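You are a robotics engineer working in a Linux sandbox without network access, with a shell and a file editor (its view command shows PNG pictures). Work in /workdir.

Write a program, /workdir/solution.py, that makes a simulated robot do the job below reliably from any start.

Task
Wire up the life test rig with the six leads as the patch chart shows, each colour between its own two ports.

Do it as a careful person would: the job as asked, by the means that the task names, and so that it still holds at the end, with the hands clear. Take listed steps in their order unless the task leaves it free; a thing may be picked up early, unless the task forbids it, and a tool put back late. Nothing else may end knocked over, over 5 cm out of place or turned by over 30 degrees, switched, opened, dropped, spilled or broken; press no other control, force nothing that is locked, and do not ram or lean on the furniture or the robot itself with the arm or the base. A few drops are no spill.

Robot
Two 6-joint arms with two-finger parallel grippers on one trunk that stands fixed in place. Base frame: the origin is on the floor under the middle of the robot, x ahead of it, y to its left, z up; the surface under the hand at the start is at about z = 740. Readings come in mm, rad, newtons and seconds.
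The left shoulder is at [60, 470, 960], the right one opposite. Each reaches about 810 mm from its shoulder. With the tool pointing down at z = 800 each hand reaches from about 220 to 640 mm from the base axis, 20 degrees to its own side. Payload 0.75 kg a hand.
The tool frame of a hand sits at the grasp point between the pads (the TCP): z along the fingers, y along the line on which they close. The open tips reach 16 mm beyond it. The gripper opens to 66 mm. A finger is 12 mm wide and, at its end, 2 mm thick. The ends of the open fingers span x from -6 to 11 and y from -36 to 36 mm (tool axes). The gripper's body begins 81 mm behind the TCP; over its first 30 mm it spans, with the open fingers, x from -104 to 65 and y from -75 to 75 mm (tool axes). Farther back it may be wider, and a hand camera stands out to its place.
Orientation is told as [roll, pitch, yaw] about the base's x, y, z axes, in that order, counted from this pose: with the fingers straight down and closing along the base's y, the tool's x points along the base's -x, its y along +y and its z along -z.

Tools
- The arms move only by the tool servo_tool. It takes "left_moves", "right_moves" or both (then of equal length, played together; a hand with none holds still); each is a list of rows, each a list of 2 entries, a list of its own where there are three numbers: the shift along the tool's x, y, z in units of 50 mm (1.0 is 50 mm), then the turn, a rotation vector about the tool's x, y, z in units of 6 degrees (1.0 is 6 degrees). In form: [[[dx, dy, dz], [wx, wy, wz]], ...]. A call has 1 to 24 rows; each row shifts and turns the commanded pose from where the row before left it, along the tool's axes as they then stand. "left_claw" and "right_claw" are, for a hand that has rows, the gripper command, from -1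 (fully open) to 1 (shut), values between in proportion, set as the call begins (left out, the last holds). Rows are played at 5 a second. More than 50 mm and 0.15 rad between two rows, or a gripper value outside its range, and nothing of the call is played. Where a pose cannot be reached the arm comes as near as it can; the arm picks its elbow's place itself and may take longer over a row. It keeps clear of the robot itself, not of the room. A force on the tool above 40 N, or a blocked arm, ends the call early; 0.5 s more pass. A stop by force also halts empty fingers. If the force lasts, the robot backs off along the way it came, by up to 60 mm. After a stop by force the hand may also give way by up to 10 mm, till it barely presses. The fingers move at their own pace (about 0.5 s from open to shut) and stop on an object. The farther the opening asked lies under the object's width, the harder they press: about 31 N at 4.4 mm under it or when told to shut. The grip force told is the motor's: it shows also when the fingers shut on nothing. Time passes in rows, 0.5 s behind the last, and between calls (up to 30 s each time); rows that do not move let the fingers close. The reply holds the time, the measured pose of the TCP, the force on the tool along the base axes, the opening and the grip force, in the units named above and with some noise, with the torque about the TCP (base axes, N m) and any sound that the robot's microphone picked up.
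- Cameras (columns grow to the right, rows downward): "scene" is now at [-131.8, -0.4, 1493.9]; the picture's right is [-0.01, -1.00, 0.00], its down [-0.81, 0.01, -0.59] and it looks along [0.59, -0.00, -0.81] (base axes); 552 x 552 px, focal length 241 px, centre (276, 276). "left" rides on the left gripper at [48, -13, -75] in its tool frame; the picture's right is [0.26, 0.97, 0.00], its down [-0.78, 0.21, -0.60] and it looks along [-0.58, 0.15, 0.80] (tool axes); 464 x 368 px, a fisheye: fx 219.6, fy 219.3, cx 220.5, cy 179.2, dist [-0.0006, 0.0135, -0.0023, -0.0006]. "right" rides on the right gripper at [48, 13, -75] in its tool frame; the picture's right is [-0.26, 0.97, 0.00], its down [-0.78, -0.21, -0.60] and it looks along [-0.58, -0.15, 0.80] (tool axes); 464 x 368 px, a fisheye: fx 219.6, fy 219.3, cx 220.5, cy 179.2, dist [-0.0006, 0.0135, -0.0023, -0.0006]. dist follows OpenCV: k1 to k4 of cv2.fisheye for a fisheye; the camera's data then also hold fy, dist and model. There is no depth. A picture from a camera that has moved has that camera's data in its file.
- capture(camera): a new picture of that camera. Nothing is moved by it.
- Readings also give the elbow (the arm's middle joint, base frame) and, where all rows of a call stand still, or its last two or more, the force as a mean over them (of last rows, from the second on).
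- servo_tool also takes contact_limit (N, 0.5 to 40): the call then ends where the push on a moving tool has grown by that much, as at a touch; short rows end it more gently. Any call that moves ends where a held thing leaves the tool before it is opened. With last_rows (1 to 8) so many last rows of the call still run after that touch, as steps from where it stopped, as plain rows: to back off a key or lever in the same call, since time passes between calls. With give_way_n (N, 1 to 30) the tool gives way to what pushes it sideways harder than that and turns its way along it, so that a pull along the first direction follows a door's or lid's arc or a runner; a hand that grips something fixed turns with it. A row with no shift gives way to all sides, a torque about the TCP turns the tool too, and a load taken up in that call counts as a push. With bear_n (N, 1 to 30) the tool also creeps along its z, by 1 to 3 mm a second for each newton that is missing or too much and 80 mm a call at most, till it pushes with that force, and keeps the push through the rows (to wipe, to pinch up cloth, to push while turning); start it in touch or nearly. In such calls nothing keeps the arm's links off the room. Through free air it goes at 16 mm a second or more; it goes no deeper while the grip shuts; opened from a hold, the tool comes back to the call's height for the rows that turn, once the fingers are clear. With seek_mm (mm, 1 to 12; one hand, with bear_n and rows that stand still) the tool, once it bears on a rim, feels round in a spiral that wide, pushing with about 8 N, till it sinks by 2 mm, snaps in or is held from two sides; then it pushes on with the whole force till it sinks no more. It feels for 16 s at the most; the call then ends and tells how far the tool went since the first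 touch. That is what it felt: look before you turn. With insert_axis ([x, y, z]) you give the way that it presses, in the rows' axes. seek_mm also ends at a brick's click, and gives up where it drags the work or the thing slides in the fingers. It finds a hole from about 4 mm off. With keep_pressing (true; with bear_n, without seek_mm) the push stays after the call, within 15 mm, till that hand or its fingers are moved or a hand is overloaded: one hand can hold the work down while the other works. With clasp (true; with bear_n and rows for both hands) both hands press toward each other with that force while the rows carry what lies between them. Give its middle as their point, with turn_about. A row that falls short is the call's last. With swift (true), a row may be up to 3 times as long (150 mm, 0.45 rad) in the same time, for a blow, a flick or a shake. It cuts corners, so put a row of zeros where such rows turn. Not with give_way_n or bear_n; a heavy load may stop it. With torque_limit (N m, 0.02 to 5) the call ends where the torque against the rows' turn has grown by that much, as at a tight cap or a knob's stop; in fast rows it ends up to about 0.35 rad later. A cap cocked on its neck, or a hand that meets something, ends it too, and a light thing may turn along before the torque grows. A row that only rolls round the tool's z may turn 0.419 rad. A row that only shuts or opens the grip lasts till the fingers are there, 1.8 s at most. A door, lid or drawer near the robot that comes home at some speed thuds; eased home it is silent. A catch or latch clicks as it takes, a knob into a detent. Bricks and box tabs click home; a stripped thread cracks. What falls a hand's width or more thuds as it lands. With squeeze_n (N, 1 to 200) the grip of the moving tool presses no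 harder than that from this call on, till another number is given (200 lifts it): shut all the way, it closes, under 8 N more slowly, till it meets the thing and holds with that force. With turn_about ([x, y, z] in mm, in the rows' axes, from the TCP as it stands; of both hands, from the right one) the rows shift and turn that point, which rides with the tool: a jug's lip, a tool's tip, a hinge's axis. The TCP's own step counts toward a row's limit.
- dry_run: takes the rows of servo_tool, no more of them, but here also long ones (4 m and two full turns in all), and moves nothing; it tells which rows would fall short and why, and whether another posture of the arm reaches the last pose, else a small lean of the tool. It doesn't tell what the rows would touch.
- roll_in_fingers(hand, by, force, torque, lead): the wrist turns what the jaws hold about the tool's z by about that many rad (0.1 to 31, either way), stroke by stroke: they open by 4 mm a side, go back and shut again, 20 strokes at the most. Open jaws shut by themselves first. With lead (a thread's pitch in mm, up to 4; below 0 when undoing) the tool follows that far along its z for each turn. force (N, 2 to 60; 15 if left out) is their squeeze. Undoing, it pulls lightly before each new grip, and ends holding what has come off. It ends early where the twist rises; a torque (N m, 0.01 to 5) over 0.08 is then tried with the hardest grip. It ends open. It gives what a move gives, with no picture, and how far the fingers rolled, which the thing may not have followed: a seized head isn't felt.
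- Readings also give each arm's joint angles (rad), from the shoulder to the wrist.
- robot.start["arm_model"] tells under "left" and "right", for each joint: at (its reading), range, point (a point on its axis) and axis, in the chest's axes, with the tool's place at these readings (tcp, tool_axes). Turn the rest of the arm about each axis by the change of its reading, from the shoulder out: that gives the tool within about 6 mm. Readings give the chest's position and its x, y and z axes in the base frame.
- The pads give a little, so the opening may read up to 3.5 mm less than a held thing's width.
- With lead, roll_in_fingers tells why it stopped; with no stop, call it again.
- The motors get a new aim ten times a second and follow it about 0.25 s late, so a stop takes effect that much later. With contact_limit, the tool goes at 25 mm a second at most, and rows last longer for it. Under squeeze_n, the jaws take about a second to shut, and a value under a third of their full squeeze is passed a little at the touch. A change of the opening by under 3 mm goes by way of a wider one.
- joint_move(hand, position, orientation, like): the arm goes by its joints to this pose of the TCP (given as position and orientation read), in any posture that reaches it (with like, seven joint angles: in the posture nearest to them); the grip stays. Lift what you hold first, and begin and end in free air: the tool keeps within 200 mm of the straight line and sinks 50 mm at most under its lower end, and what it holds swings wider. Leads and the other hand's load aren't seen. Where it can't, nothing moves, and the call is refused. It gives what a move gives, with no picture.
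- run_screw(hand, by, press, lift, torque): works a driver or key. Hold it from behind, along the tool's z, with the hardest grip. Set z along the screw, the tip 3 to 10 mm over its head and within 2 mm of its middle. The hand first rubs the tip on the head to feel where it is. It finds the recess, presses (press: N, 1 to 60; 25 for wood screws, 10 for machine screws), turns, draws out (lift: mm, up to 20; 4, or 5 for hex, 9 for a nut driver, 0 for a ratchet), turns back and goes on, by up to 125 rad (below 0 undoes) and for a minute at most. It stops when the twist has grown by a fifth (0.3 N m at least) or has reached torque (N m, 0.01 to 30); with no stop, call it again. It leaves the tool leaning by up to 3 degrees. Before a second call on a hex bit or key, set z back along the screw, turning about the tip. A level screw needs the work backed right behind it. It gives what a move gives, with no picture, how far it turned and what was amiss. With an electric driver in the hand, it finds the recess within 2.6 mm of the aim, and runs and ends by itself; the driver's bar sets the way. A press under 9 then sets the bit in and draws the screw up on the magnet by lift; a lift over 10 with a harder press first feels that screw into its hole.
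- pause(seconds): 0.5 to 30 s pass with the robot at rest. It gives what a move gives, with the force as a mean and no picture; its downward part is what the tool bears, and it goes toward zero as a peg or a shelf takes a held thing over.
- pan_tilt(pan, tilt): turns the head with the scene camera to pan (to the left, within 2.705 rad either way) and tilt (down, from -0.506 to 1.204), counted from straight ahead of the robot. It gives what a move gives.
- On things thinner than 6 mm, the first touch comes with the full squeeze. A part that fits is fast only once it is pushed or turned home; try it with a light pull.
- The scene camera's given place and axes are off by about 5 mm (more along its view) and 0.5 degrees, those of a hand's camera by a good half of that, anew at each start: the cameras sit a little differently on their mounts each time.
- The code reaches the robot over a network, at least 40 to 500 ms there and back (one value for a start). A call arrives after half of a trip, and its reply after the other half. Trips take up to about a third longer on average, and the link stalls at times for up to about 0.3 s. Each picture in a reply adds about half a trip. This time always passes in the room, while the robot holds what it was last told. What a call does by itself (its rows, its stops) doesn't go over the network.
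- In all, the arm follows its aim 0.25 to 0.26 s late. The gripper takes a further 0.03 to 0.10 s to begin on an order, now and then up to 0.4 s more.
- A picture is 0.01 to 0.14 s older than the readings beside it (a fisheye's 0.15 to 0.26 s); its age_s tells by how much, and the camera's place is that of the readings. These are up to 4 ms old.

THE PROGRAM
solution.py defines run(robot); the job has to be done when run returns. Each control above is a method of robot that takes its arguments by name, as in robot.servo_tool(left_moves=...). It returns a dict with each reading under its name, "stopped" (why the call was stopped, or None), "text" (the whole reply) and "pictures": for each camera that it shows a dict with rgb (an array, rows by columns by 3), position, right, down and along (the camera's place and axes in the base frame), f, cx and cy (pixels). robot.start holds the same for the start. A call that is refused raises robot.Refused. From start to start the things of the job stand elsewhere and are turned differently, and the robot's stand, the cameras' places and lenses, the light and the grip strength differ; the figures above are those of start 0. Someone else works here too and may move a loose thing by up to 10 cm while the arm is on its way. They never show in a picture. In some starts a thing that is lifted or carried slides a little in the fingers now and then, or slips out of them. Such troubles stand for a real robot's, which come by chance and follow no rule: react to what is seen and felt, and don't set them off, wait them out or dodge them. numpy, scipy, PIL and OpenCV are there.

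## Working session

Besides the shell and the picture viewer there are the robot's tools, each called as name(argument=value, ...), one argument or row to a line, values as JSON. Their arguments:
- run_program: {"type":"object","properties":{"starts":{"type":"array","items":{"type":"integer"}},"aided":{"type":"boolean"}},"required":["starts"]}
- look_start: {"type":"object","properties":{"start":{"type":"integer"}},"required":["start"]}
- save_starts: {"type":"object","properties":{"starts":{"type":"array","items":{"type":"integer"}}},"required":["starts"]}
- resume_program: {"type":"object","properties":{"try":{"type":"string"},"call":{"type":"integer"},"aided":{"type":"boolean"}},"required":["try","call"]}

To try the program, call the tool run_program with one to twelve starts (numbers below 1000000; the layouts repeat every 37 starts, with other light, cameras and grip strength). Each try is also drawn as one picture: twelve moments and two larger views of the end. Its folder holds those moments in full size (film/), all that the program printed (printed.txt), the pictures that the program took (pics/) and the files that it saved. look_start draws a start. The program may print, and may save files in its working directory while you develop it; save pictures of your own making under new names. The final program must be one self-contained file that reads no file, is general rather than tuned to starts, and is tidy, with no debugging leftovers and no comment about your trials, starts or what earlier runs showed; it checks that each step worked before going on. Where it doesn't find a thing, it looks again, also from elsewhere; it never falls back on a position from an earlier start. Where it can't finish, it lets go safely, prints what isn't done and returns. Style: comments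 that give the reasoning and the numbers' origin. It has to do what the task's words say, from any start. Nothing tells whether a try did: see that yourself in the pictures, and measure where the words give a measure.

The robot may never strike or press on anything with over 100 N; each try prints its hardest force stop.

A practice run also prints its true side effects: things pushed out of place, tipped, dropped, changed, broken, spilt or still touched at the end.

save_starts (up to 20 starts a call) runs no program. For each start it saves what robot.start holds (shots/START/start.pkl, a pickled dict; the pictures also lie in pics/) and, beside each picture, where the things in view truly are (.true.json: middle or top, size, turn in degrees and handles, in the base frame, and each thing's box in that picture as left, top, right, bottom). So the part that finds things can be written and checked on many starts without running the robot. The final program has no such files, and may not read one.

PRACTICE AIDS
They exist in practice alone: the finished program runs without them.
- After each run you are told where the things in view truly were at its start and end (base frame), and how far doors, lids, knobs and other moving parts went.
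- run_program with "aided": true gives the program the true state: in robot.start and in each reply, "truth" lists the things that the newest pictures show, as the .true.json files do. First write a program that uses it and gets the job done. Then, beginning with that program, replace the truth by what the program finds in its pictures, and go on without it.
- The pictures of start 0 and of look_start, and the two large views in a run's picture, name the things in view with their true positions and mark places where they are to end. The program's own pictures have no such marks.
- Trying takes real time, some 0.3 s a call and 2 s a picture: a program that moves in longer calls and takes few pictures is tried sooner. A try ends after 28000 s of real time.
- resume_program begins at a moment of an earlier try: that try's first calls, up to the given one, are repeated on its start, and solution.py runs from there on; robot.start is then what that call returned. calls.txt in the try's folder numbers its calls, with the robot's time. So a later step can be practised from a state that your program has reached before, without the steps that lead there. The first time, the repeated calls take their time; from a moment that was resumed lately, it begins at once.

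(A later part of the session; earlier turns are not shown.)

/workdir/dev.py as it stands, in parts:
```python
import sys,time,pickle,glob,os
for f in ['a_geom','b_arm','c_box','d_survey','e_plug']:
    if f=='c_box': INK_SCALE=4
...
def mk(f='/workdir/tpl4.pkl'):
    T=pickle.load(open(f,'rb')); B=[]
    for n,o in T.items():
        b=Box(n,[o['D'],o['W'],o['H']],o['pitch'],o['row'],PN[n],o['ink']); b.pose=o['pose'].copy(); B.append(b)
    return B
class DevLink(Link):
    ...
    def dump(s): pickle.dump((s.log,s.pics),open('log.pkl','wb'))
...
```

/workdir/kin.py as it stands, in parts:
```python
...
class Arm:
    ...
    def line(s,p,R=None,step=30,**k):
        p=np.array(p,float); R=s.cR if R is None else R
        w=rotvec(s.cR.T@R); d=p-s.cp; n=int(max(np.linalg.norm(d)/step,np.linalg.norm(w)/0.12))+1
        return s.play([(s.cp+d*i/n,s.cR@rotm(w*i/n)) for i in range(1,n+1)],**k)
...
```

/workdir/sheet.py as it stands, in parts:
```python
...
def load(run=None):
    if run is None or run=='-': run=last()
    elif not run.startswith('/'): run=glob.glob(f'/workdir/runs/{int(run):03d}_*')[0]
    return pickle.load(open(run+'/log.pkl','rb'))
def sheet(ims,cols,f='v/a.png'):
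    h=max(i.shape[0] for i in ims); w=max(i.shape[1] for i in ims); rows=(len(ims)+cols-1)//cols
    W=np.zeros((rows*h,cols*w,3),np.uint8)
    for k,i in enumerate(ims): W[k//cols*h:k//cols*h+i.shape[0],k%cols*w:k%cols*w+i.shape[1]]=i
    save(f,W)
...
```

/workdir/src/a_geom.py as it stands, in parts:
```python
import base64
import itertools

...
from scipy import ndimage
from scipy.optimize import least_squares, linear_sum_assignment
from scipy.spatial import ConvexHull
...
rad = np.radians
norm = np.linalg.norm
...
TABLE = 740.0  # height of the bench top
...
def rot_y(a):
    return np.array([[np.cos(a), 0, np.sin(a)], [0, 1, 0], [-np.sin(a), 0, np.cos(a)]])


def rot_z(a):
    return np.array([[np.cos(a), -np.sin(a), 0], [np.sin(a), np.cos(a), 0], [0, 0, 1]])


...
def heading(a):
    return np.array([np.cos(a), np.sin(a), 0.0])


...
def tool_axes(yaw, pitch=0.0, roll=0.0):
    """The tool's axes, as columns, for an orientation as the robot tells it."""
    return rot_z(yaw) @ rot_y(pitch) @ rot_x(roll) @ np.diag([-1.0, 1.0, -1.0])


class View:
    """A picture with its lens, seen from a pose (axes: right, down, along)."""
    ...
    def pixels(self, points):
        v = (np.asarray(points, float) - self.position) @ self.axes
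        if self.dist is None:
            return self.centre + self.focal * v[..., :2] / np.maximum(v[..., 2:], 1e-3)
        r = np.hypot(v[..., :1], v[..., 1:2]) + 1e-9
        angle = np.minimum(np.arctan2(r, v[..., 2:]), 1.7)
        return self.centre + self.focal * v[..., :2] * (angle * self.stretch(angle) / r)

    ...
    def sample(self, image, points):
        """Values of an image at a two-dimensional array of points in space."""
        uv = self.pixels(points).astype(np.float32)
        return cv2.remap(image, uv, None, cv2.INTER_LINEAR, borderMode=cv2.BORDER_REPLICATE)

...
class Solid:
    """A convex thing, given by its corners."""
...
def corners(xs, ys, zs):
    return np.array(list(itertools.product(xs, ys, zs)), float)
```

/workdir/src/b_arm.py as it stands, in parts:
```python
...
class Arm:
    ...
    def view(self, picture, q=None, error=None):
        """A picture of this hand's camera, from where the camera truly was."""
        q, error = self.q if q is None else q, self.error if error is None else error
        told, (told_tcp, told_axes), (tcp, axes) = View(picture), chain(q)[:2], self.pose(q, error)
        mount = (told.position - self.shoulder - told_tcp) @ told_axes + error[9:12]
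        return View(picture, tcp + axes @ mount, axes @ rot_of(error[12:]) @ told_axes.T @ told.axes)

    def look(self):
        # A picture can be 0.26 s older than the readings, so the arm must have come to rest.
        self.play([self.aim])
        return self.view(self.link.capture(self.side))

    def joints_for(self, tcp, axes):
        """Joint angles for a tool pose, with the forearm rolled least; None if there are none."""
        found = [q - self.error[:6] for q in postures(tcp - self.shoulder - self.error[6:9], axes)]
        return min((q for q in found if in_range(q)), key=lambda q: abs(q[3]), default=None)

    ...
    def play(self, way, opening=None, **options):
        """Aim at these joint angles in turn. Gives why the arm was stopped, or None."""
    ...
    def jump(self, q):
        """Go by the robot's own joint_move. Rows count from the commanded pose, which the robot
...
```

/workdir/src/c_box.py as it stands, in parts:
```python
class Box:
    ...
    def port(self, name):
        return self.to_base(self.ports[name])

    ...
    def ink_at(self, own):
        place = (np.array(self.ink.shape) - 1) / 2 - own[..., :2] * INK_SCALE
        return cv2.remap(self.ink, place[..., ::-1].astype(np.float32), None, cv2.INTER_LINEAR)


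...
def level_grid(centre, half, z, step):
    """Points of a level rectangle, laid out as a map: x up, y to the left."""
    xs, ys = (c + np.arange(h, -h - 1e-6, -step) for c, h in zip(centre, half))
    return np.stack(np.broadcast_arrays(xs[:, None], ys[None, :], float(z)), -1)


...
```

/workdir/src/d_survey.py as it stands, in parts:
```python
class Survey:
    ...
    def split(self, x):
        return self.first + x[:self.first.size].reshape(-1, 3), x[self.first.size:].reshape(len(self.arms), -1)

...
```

View /workdir/v/a.png

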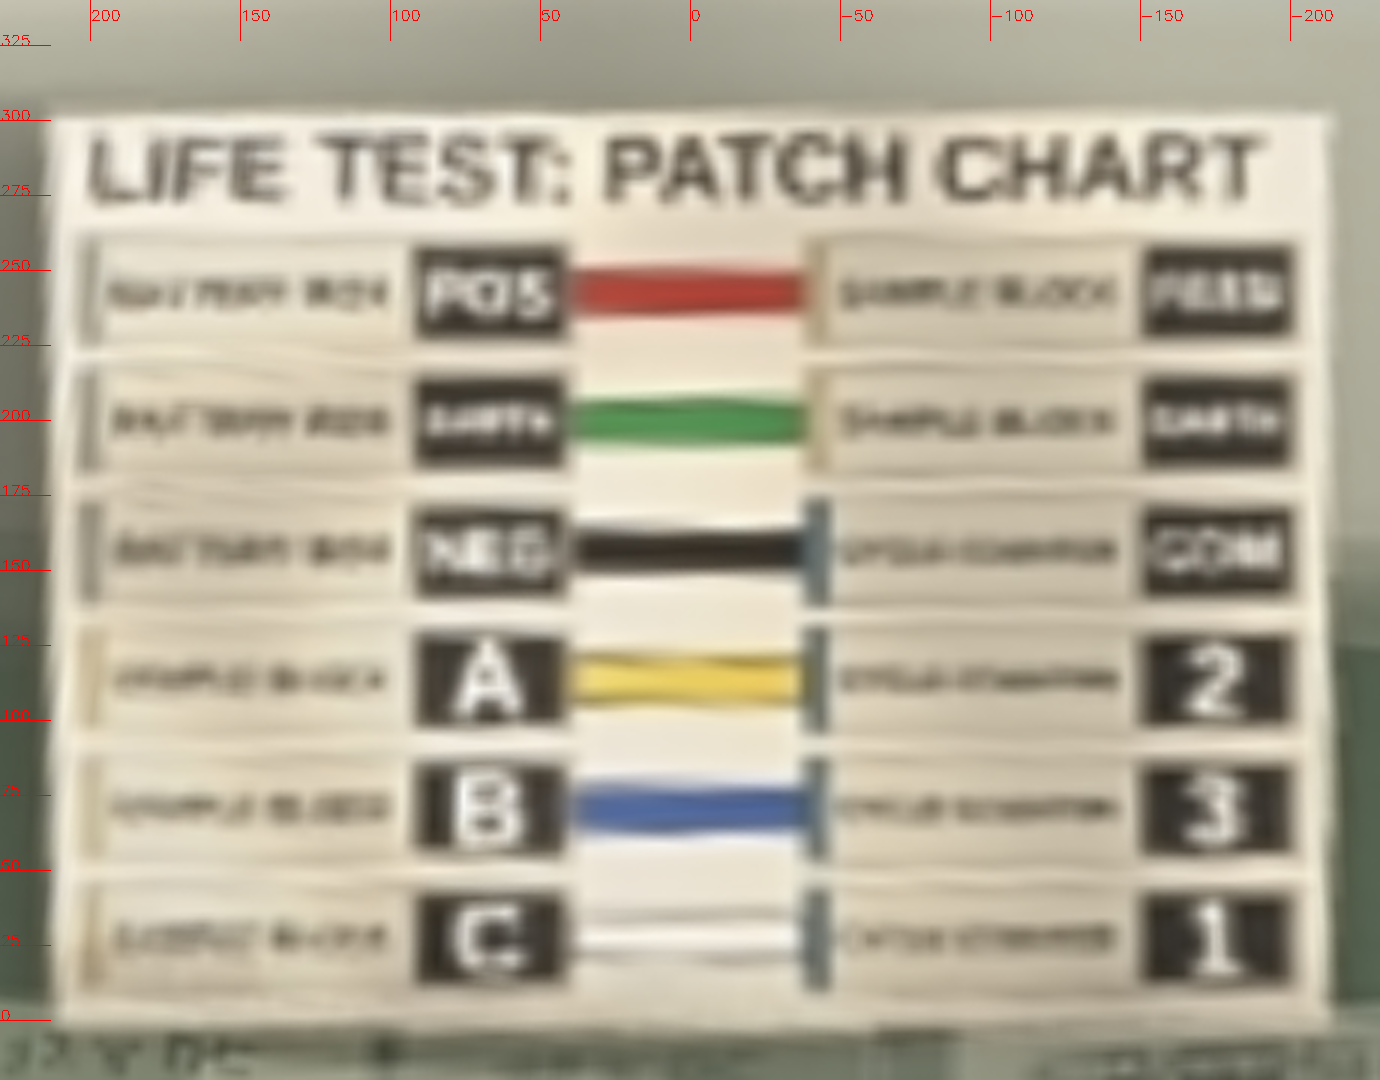

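```bash
cd /workdir; cat > src/f_chart.py <<'E'
# ---------------------------------------------------------------------------
# The patch chart: an A3 sheet that leans back by 30 degrees. On it, u runs to
# the left from the middle and v up from the lower edge. Each row holds a bar in
# the lead's colour and, for each end, a stripe in the box's colour and a dark
# label with the port's name.
# ---------------------------------------------------------------------------
SHEET, LEAN = np.array([420.0, 297.0]), rad(30)
ROWS = 242.0 - 43 * np.arange(6)
LABELS, LABEL_SIZE, STRIPES = (66.0, -176.0), np.array([50.0, 31.0]), (200.0, -42.0)
# log(red, green, blue) of the bars against the paper.
BARS = {"red": (-0.3, -1.2, -1.2), "green": (-1.0, -0.4, -0.85), "blue": (-1.1, -0.75, -0.25),
        "yellow": (0.0, -0.1, -0.75), "black": (-1.5, -1.5, -1.5), "white": (0.05, 0.05, 0.05)}
# How much a box's stripe darkens the paper's red and blue.
STRIPE_SHADE = {"battery": (-0.3, -0.3), "sample": (-0.1, -0.25), "counter": (-0.75, -0.5)}


def sheet_grid(centre, half, step):
    """Places (u, v) of a rectangle on the sheet, laid out as one reads it."""
    return np.stack(np.meshgrid(*[c + np.arange(h, -h - 1e-6, -step) for c, h in zip(centre, half)]), -1)


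def on_sheet(pose, places):
    axes = rot_z(pose[2]) @ rot_y(LEAN)
    return places @ axes[:, 1:].T + [pose[0], pose[1], TABLE]


def spot_chart(view, behind, step=5.0):
    """Find the chart by the pattern of its labels. Gives the correlation and (x, y, yaw) of its foot."""
    grey = np.log(view.grey() + 10)
    grey = cv2.GaussianBlur(grey, (0, 0), 0.7) - cv2.GaussianBlur(grey, (0, 0), 8)
    places = sheet_grid((0, 160), (230, 155), step)
    u, v = places[..., 0], places[..., 1]
    label = (np.abs(u[..., None] - LABELS).min(-1) < LABEL_SIZE[0] / 2) & (np.abs(v[..., None] - ROWS).min(-1) < LABEL_SIZE[1] / 2)
    title = (np.abs(u - 5) < 195) & (np.abs(v - 283) < 11)
    pattern = ((np.abs(u) < SHEET[0] / 2) & (v < SHEET[1] + 5)) - label * 1.0 - title * 0.4
    pattern = cv2.GaussianBlur(pattern.astype(np.float32), (0, 0), 0.7)
    pattern -= cv2.GaussianBlur(pattern, (0, 0), 32 / step)
    band, best = sheet_grid((0, 160), (630, 155), step), (-1.0, None)
    for x, yaw in itertools.product(behind[0] + np.arange(0, 260, 12), np.arange(-0.35, 0.36, 0.05)):
        pose = np.array([x, behind[1], yaw])
        score = cv2.matchTemplate(view.sample(grey, on_sheet(pose, band)), pattern, cv2.TM_CCOEFF_NORMED)[0]
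        if score.max() > best[0]:
            best = (score.max(), pose + (400 - step * score.argmax()) * heading(yaw + np.pi / 2))
    fit = minimize(lambda p: -np.corrcoef(view.sample(grey, on_sheet(p, places)).ravel(), pattern.ravel())[0, 1], best[1],
                   method="Nelder-Mead", options={"initial_simplex": best[1] + np.r_[np.zeros((1, 3)), np.diag([5, 4, 0.02])], "maxfev": 120})
    return -fit.fun, fit.x


def label_of(box, port, blur):
    """How a port's label should look, a pixel to the mm: the panel's word, as large as fits."""
    centre, half = min(box.marks, key=lambda mark: norm(mark[0] - box.ports[port] - [-22, 0, 0]))
    word = box.ink_at(centre + level_grid((0, 0), half[:2], 0, 0.25))
    x, y, w, h = cv2.boundingRect((word > 0.5).astype(np.uint8))
    scale = min(43 / w, 22 / h)
    move = np.array([[scale, 0, 24.5 - scale * (x + w / 2 - 0.5)], [0, scale, 15 - scale * (y + h / 2 - 0.5)]])
    label = cv2.warpAffine(cv2.GaussianBlur(word, (0, 0), 0.5 / scale), move, (50, 31))
    return cv2.GaussianBlur(np.pad(label, 8, constant_values=1), (0, 0), blur)[10:-10, 10:-10]


def chart_evidence(view, pose, boxes):
    """How well each row's bar fits each colour, and each end's label and stripe each port."""
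    light = np.log(view.rgb.astype(np.float32) + 8)

    def patch(centre, half):
        return view.sample(light, on_sheet(pose, sheet_grid(centre, half, 1.0)))

    def shade(centre, half, beside):
        return np.mean(patch(centre, half), (0, 1)) - np.median(patch(np.add(centre, beside), half), (0, 1))

    bars = np.array([shade((0, v), (25, 3), (0, 21)) for v in ROWS])
    colours = -norm(bars[:, None] - np.array(list(BARS.values())), axis=2)
    pixel = norm(on_sheet(pose, SHEET * [0, 0.5]) - view.position) / view.focal[0]
    labels = [[label_of(box, port, k * pixel) for k in (0.45, 0.7)] for box in boxes for port in box.ports]
    shades = np.array([STRIPE_SHADE[box.name] for box in boxes for _ in box.ports])
    ports = []
    for v, (u, stripe) in itertools.product(ROWS, zip(LABELS, STRIPES)):
        seen = np.exp(patch((u, v), LABEL_SIZE / 2 + 4).mean(2))
        words = [max(cv2.matchTemplate(seen, t, cv2.TM_CCOEFF_NORMED).max() for t in pair) for pair in labels]
        ports.append(words - 0.3 * norm(shade((stripe, v + 12), (1, 2), (-25, 0))[[0, 2]] - shades, axis=1))
    return colours, np.array(ports)


def best_match(scores):
    """The best one-to-one matching of rows to columns, and its lead over the next best."""
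    rows, columns = linear_sum_assignment(scores, maximize=True)
    others = []
    for cell in zip(rows, columns):
        barred = scores.copy()
        barred[cell] = -1e3
        others.append(barred[linear_sum_assignment(barred, maximize=True)].sum())
    return columns, scores[rows, columns].sum() - max(others)
E
sed -i 's/from scipy.optimize import least_squares, linear_sum_assignment/from scipy.optimize import least_squares, linear_sum_assignment, minimize/' src/a_geom.py
sed -i "s/'e_plug'\]/'e_plug','f_chart']/" dev.py
cat > t_chart2.py <<'E'
from dev import *
PO=pickle.load(open('boxes.pkl','rb')); B=mk(); names=[b.name[0]+p for b in B for p in b.ports]
want='bPOS sFEED bEARTH sEARTH bNEG cCOM sA c2 sB c3 sC c1'.split()
for s in range(1,13):
    V=View(pickle.load(open(f'runs/017_start{s}/log.pkl','rb'))[1][0]); t=time.time()
    sc,pose=spot_chart(V,(np.array(PO[s][1][:2])+PO[s][2][:2])/2); t=time.time()-t
    c,p=chart_evidence(V,pose,B); a,ma=best_match(c); b,mb=best_match(p)
    print(s,'%.2f'%sc,pose,'%.1fs'%t,a,'%.2f'%ma,[(w,names[i]) for w,i in zip(want,b) if w!=names[i]],'%.2f'%mb,p[np.arange(12),b])
E
python3 t_chart2.py
```

```text
1 0.52 [643.86 -33.73  -0.05] 1.1s [0 1 4 3 2 5] 0.69 [] 0.10 [0.76 0.84 0.81 0.84 0.84 0.77 0.84 0.87 0.78 0.65 0.79 0.83]
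2 0.64 [608.96 151.47  -0.02] 1.1s [0 1 4 3 2 5] 1.07 [] 0.00 [0.8  0.91 0.85 0.92 0.78 0.79 0.92 0.91 0.88 0.89 0.91 0.9 ]
3 0.59 [737.3  154.67   0.02] 1.4s [0 1 4 3 2 5] 1.10 [] 0.05 [0.76 0.83 0.83 0.83 0.8  0.73 0.79 0.79 0.78 0.71 0.75 0.78]
4 0.57 [673.06   1.25  -0.09] 1.5s [0 1 4 3 2 5] 1.07 [] 0.07 [0.78 0.91 0.9  0.91 0.87 0.79 0.94 0.88 0.94 0.88 0.9  0.85]
5 0.52 [692.29 -27.96  -0.14] 1.2s [0 1 4 3 2 5] 1.29 [] 0.04 [0.8  0.9  0.8  0.86 0.75 0.87 0.87 0.88 0.86 0.83 0.88 0.88]
6 0.56 [685.14 138.52  -0.13] 1.5s [0 1 4 3 2 5] 1.27 [] 0.10 [0.88 0.93 0.92 0.95 0.87 0.84 0.94 0.89 0.94 0.9  0.92 0.89]
7 0.51 [610.07 -89.14   0.16] 1.4s [0 1 4 3 2 5] 0.91 [] 0.11 [0.84 0.88 0.89 0.88 0.87 0.7  0.87 0.78 0.89 0.85 0.89 0.84]
8 0.57 [634.02 107.77   0.11] 1.5s [0 1 4 3 2 5] 1.13 [] 0.09 [0.91 0.9  0.9  0.91 0.91 0.85 0.95 0.92 0.93 0.89 0.94 0.88]
9 0.47 [681.06 -14.79   0.03] 1.4s [0 1 4 3 2 5] 1.12 [] 0.05 [0.82 0.87 0.87 0.88 0.85 0.83 0.93 0.87 0.9  0.85 0.87 0.81]
10 0.53 [634.41 122.34   0.02] 1.4s [0 1 4 3 2 5] 1.14 [] 0.10 [0.81 0.88 0.79 0.88 0.83 0.85 0.88 0.88 0.84 0.86 0.89 0.85]
11 0.58 [654.42 223.94  -0.1 ] 1.4s [0 1 4 3 2 5] 1.09 [] 0.06 [0.9  0.95 0.9  0.93 0.83 0.83 0.95 0.91 0.95 0.91 0.93 0.92]
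12 0.56 [742.63 156.64  -0.07] 1.3s [0 1 4 3 2 5] 1.10 [] 0.04 [0.78 0.87 0.8  0.83 0.81 0.84 0.82 0.79 0.66 0.79 0.72 0.77]
```

```bash
cd /workdir; cat > src/g_hand.py <<'E'
@functools.lru_cache(None)
def hand_shape(sign, opening):
    """The hand's convex parts in its own axes, and points spread over them.

    Fingers, camera, rail, motor and the bracket on its back, as the task's figures and
    pictures of one hand taken by the other show them.
    """
    finger = np.r_[corners((-6, 7), (0, 2.5), (16,)), corners((-13, 13), (3, 44), (-30,)),
                   corners((-22, 22), (5, 42), (-85,))] + [0, opening / 2, 0]
    parts = [finger, finger * [1, -1, 1], corners((28, 66), (13 * sign - 18, 13 * sign + 18), (-105, -72)),
             corners((-26, 26), (-75, 75), (-125, -81)), corners((-35, 35), (-42, 42), (-235, -125)),
             corners((-125, -26), (-30, 30), (-165, -100))]
    cloud = [a + (b - a) * t for part in parts for a, b in itertools.combinations(part, 2) for t in np.linspace(0, 1, 5)]
    return [Solid(part) for part in parts], np.unique(np.round(cloud, 1), axis=0)
E
sed -i 's/^import itertools/import functools\nimport itertools/' src/a_geom.py
sed -i "s/'f_chart'\]/'f_chart','g_hand']/" dev.py
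cat > t_hand.py <<'E'
from dev import *
from sheet import *
ims=[]
for r,i,h in (('13',0,0),('13',1,0),('16',11,0),('16',12,0)):
    p=load(r)[1][i]; st=p['state']; V=View(p); h='right' if p['cam']=='left' else 'left'
    ro,pi,ya=st[h+'_orientation']; ax=tool_axes(ya,pi,ro); tcp=np.array(st[h+'_position']); op=st[h+'_opening']
    c=V.pixels(tcp-70*ax[:,2]); k=3 if p['cam']!='scene' else 6; n=330//k
    im=cv2.getRectSubPix(p['rgb'],(2*n,2*n),tuple(c)); im=cv2.resize((255*(im/255.)**.6).astype(np.uint8),None,fx=k,fy=k,interpolation=cv2.INTER_CUBIC)
    cl=hand_shape(1 if h=='right' else -1,round(op))[1]
    for u in (V.pixels(tcp+cl@ax.T)-c+n)*k: cv2.circle(im,(int(u[0]),int(u[1])),1,(255,0,0),-1)
    print(r,i,p['cam'],(V.position-tcp)@ax,op); ims.append(im)
sheet(ims,2)
E
python3 t_hand.py
```

```text
13 0 left [-115.43  181.61  286.77] 66.1
13 1 left [-123.92  185.22  282.5 ] 66.1
16 11 right [-111.33 -370.81  101.63] 26.1
16 12 scene [-228.64 -239.55 -647.42] 26.1
```

View /workdir/v/a.png

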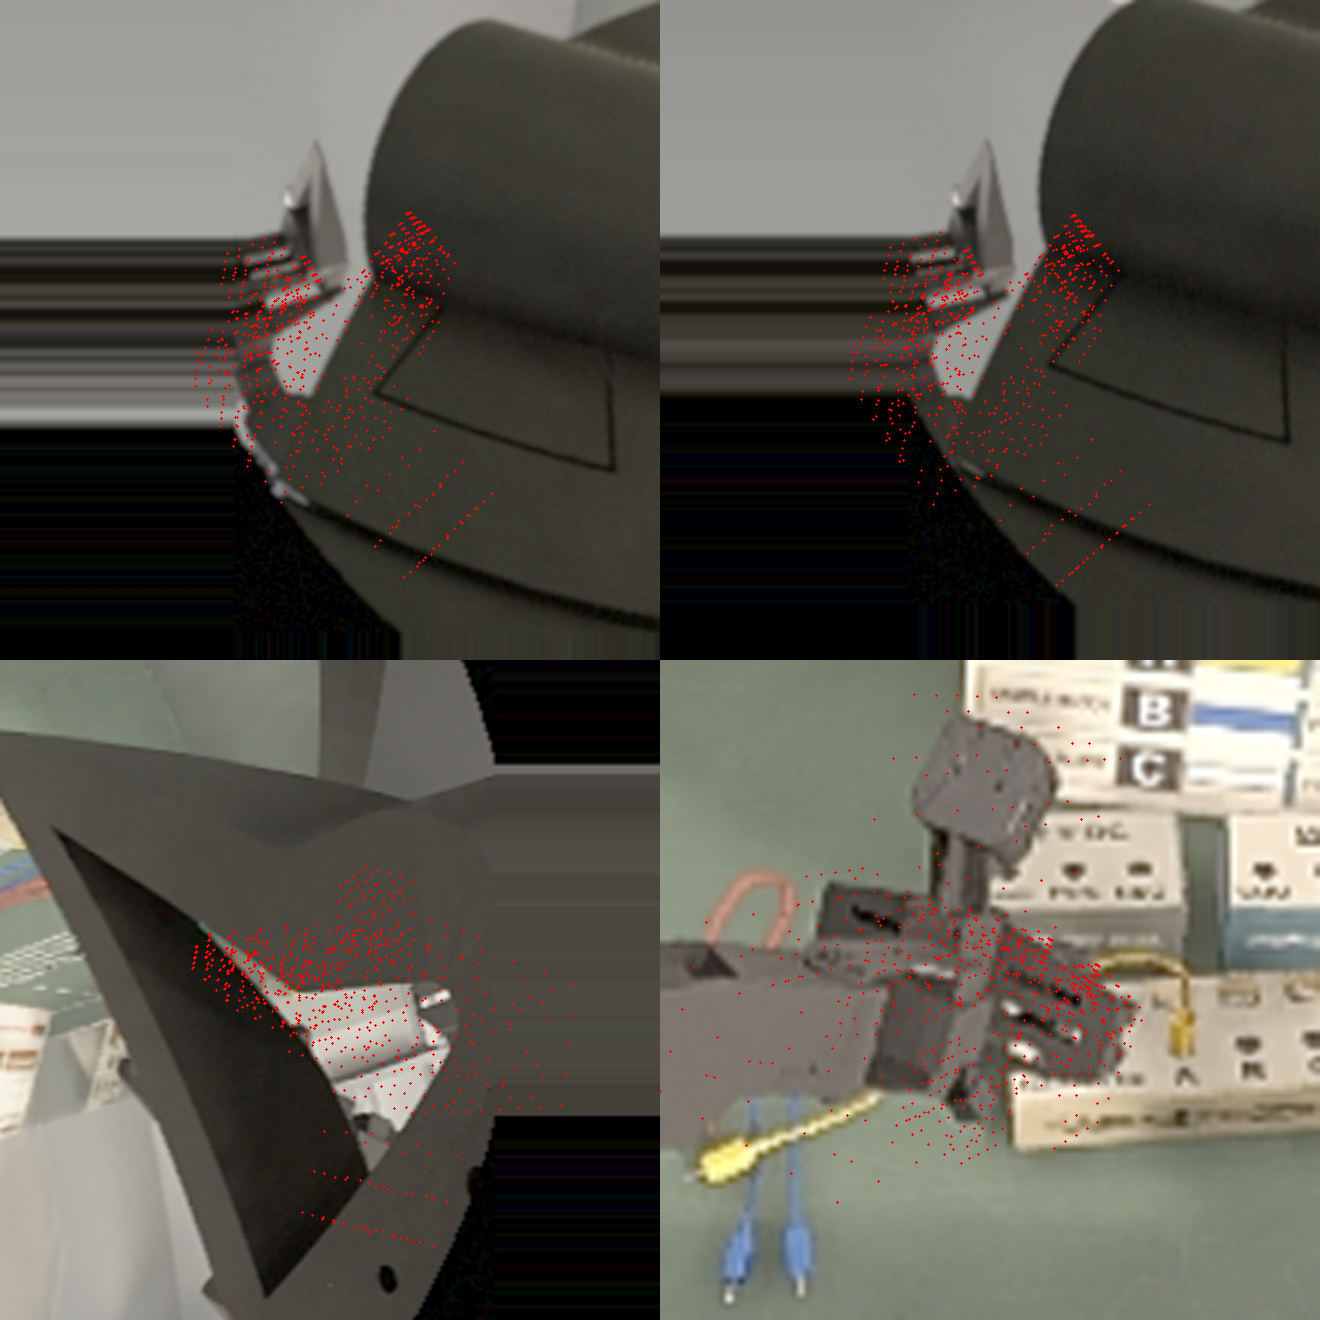

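```bash
cd /workdir; cat > solution.py <<'E'
import sys; sys.path.insert(0,'/workdir')
from dev import *
def run(robot):
    link=DevLink(robot); L,R=Arm(link,'left'),Arm(link,'right')
    try:
        L.jump(L.joints_for(np.array([330,130,1090.]),tool_axes(rad(-90),rad(-90))))
        for yaw in (0,90):
            R.jump(R.joints_for(np.array([330,-60,970.]),tool_axes(rad(yaw)))); R.play([R.aim]*2,opening=28); L.look()
    finally: link.dump()
E
```

```text
(no output)
```

run_program(
  starts=[1],
  aided=true,
)

```text
start 1: the program ran to its end; ended at 13 s after 9 calls; force stops 0; side effects: none; picture: runs/018_start1/film.png
truly, at the start (base frame, mm): red lead middle [366.0, 350.0, 743.0]; red plug middle [262.0, 426.0, 746.0], turned -114.0 degrees; red plug middle [246.0, 391.0, 746.0], turned -116.0 degrees; green lead middle [485.0, -427.0, 743.0]; green plug middle [390.0, -340.0, 747.0], turned -125.0 degrees; green plug middle [369.0, -372.0, 746.0], turned -124.0 degrees; black lead middle [375.0, -151.0, 743.0]; black plug middle [251.0, -111.0, 746.0], turned -91.0 degrees; black plug middle [250.0, -149.0, 746.0], turned -91.0 degrees; yellow lead middle [506.0, 536.0, 743.0]; yellow plug middle [378.0, 530.0, 746.0], turned -79.0 degrees; yellow plug middle [385.0, 493.0, 746.0], turned -79.0 degrees; blue lead middle [375.0, 372.0, 744.0]; blue plug middle [263.0, 310.0, 747.0], turned -51.0 degrees; blue plug middle [288.0, 279.0, 746.0], turned -59.0 degrees; white lead middle [374.0, -316.0, 743.0]
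truly, at the end (base frame, mm): red lead middle [366.0, 350.0, 743.0]; red plug middle [262.0, 426.0, 746.0], turned -114.0 degrees; red plug middle [246.0, 391.0, 746.0], turned -116.0 degrees; green lead middle [485.0, -427.0, 743.0]; green plug middle [390.0, -340.0, 747.0], turned -125.0 degrees; green plug middle [369.0, -372.0, 746.0], turned -124.0 degrees; black lead middle [375.0, -151.0, 743.0]; black plug middle [251.0, -111.0, 746.0], turned -91.0 degrees; black plug middle [250.0, -149.0, 746.0], turned -91.0 degrees; yellow lead middle [506.0, 536.0, 743.0]; yellow plug middle [378.0, 530.0, 746.0], turned -79.0 degrees; yellow plug middle [385.0, 493.0, 746.0], turned -79.0 degrees; blue lead middle [375.0, 372.0, 744.0]; blue plug middle [263.0, 310.0, 747.0], turned -51.0 degrees; blue plug middle [288.0, 279.0, 746.0], turned -59.0 degrees; white lead middle [374.0, -316.0, 743.0]
```

```bash
cd /workdir; cat > t_hand.py <<'E'
from dev import *
from sheet import *
ims=[]
for i in (0,1):
    p=load()[1][i]; st=p['state']; V=View(p); h='right'
    ro,pi,ya=st[h+'_orientation']; ax=tool_axes(ya,pi,ro); tcp=np.array(st[h+'_position'])
    a,z=np.meshgrid(np.arange(-130,130,1/3.5),np.arange(-200,40,1/3.5))
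    g=tcp+a[...,None]*ax[:,i]+z[...,None]*ax[:,2]
    im=V.sample((255*(p['rgb']/255.)**.7).astype(np.uint8),g)
    for u in range(-120,121,20): cv2.line(im,(int((u+130)*3.5),0),(int((u+130)*3.5),900),(255,0,0)); cv2.putText(im,str(u),(int((u+130)*3.5),830),0,.45,(255,255,0))
    for u in range(-200,41,20): cv2.line(im,(0,int((u+200)*3.5)),(999,int((u+200)*3.5)),(255,0,0)); cv2.putText(im,str(u),(0,int((u+200)*3.5)),0,.45,(255,255,0))
    print((V.position-tcp)@ax); ims.append(im)
sheet(ims,2)
E
python3 t_hand.py
```

```text
[ 13.27 264.71 -70.67]
[-264.47   13.4   -70.92]
```

View /workdir/v/a.png

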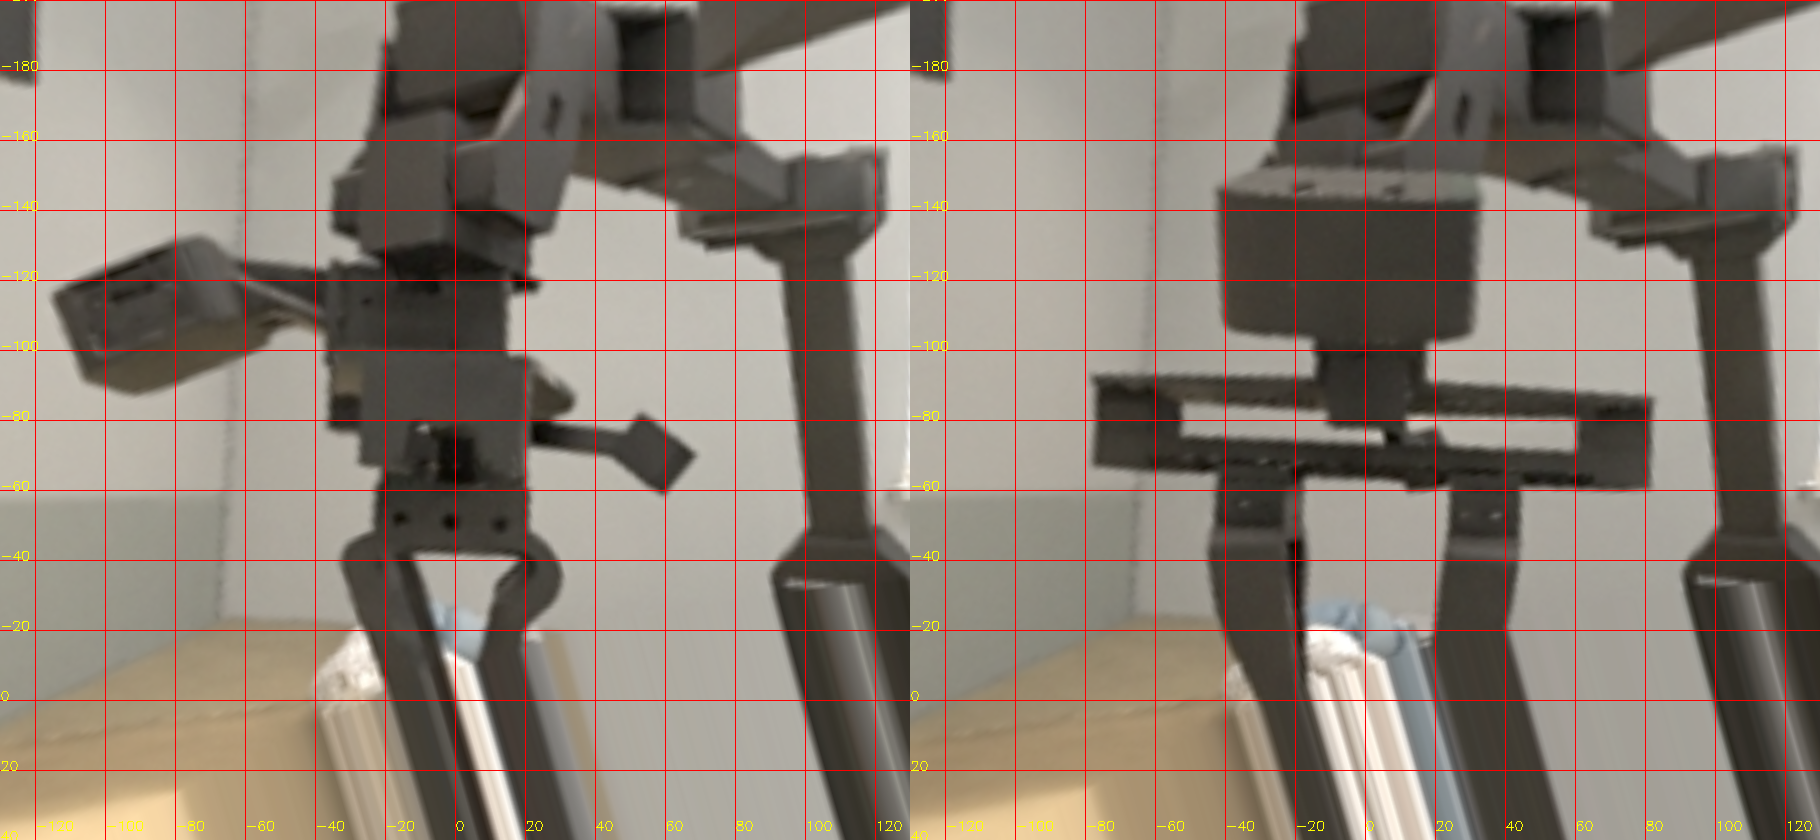

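```bash
cd /workdir; sed -i 's/\[330,-60,970.\]/[330,-30,1040.]/; s/rad(-90),rad(-90)/rad(-90),rad(-88)/' solution.py
```

```text
(no output)
```

run_program(
  starts=[1],
  aided=true,
)

```text
start 1: the program ran to its end; ended at 14 s after 9 calls; force stops 0; side effects: none; picture: runs/019_start1/film.png
truly, at the start (base frame, mm): red lead middle [366.0, 350.0, 743.0]; red plug middle [262.0, 426.0, 746.0], turned -114.0 degrees; red plug middle [246.0, 391.0, 746.0], turned -116.0 degrees; green lead middle [485.0, -427.0, 743.0]; green plug middle [390.0, -340.0, 747.0], turned -125.0 degrees; green plug middle [369.0, -372.0, 746.0], turned -124.0 degrees; black lead middle [375.0, -151.0, 743.0]; black plug middle [251.0, -111.0, 746.0], turned -91.0 degrees; black plug middle [250.0, -149.0, 746.0], turned -91.0 degrees; yellow lead middle [506.0, 536.0, 743.0]; yellow plug middle [378.0, 530.0, 746.0], turned -79.0 degrees; yellow plug middle [385.0, 493.0, 746.0], turned -79.0 degrees; blue lead middle [375.0, 372.0, 744.0]; blue plug middle [263.0, 310.0, 747.0], turned -51.0 degrees; blue plug middle [288.0, 279.0, 746.0], turned -59.0 degrees; white lead middle [374.0, -316.0, 743.0]
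truly, at the end (base frame, mm): red lead middle [366.0, 350.0, 743.0]; red plug middle [262.0, 426.0, 746.0], turned -114.0 degrees; red plug middle [246.0, 391.0, 746.0], turned -116.0 degrees; green lead middle [485.0, -427.0, 743.0]; green plug middle [390.0, -340.0, 747.0], turned -125.0 degrees; green plug middle [369.0, -372.0, 746.0], turned -124.0 degrees; black lead middle [375.0, -151.0, 743.0]; black plug middle [251.0, -111.0, 746.0], turned -91.0 degrees; black plug middle [250.0, -149.0, 746.0], turned -91.0 degrees; yellow lead middle [506.0, 536.0, 743.0]; yellow plug middle [378.0, 530.0, 746.0], turned -79.0 degrees; yellow plug middle [385.0, 493.0, 746.0], turned -79.0 degrees; blue lead middle [375.0, 372.0, 744.0]; blue plug middle [263.0, 310.0, 747.0], turned -51.0 degrees; blue plug middle [288.0, 279.0, 746.0], turned -59.0 degrees; white lead middle [374.0, -316.0, 743.0]
```

```bash
cd /workdir; python3 t_hand.py
```

```text
[ 14.01 235.23  -3.7 ]
[-235.32   14.51   -4.44]
```

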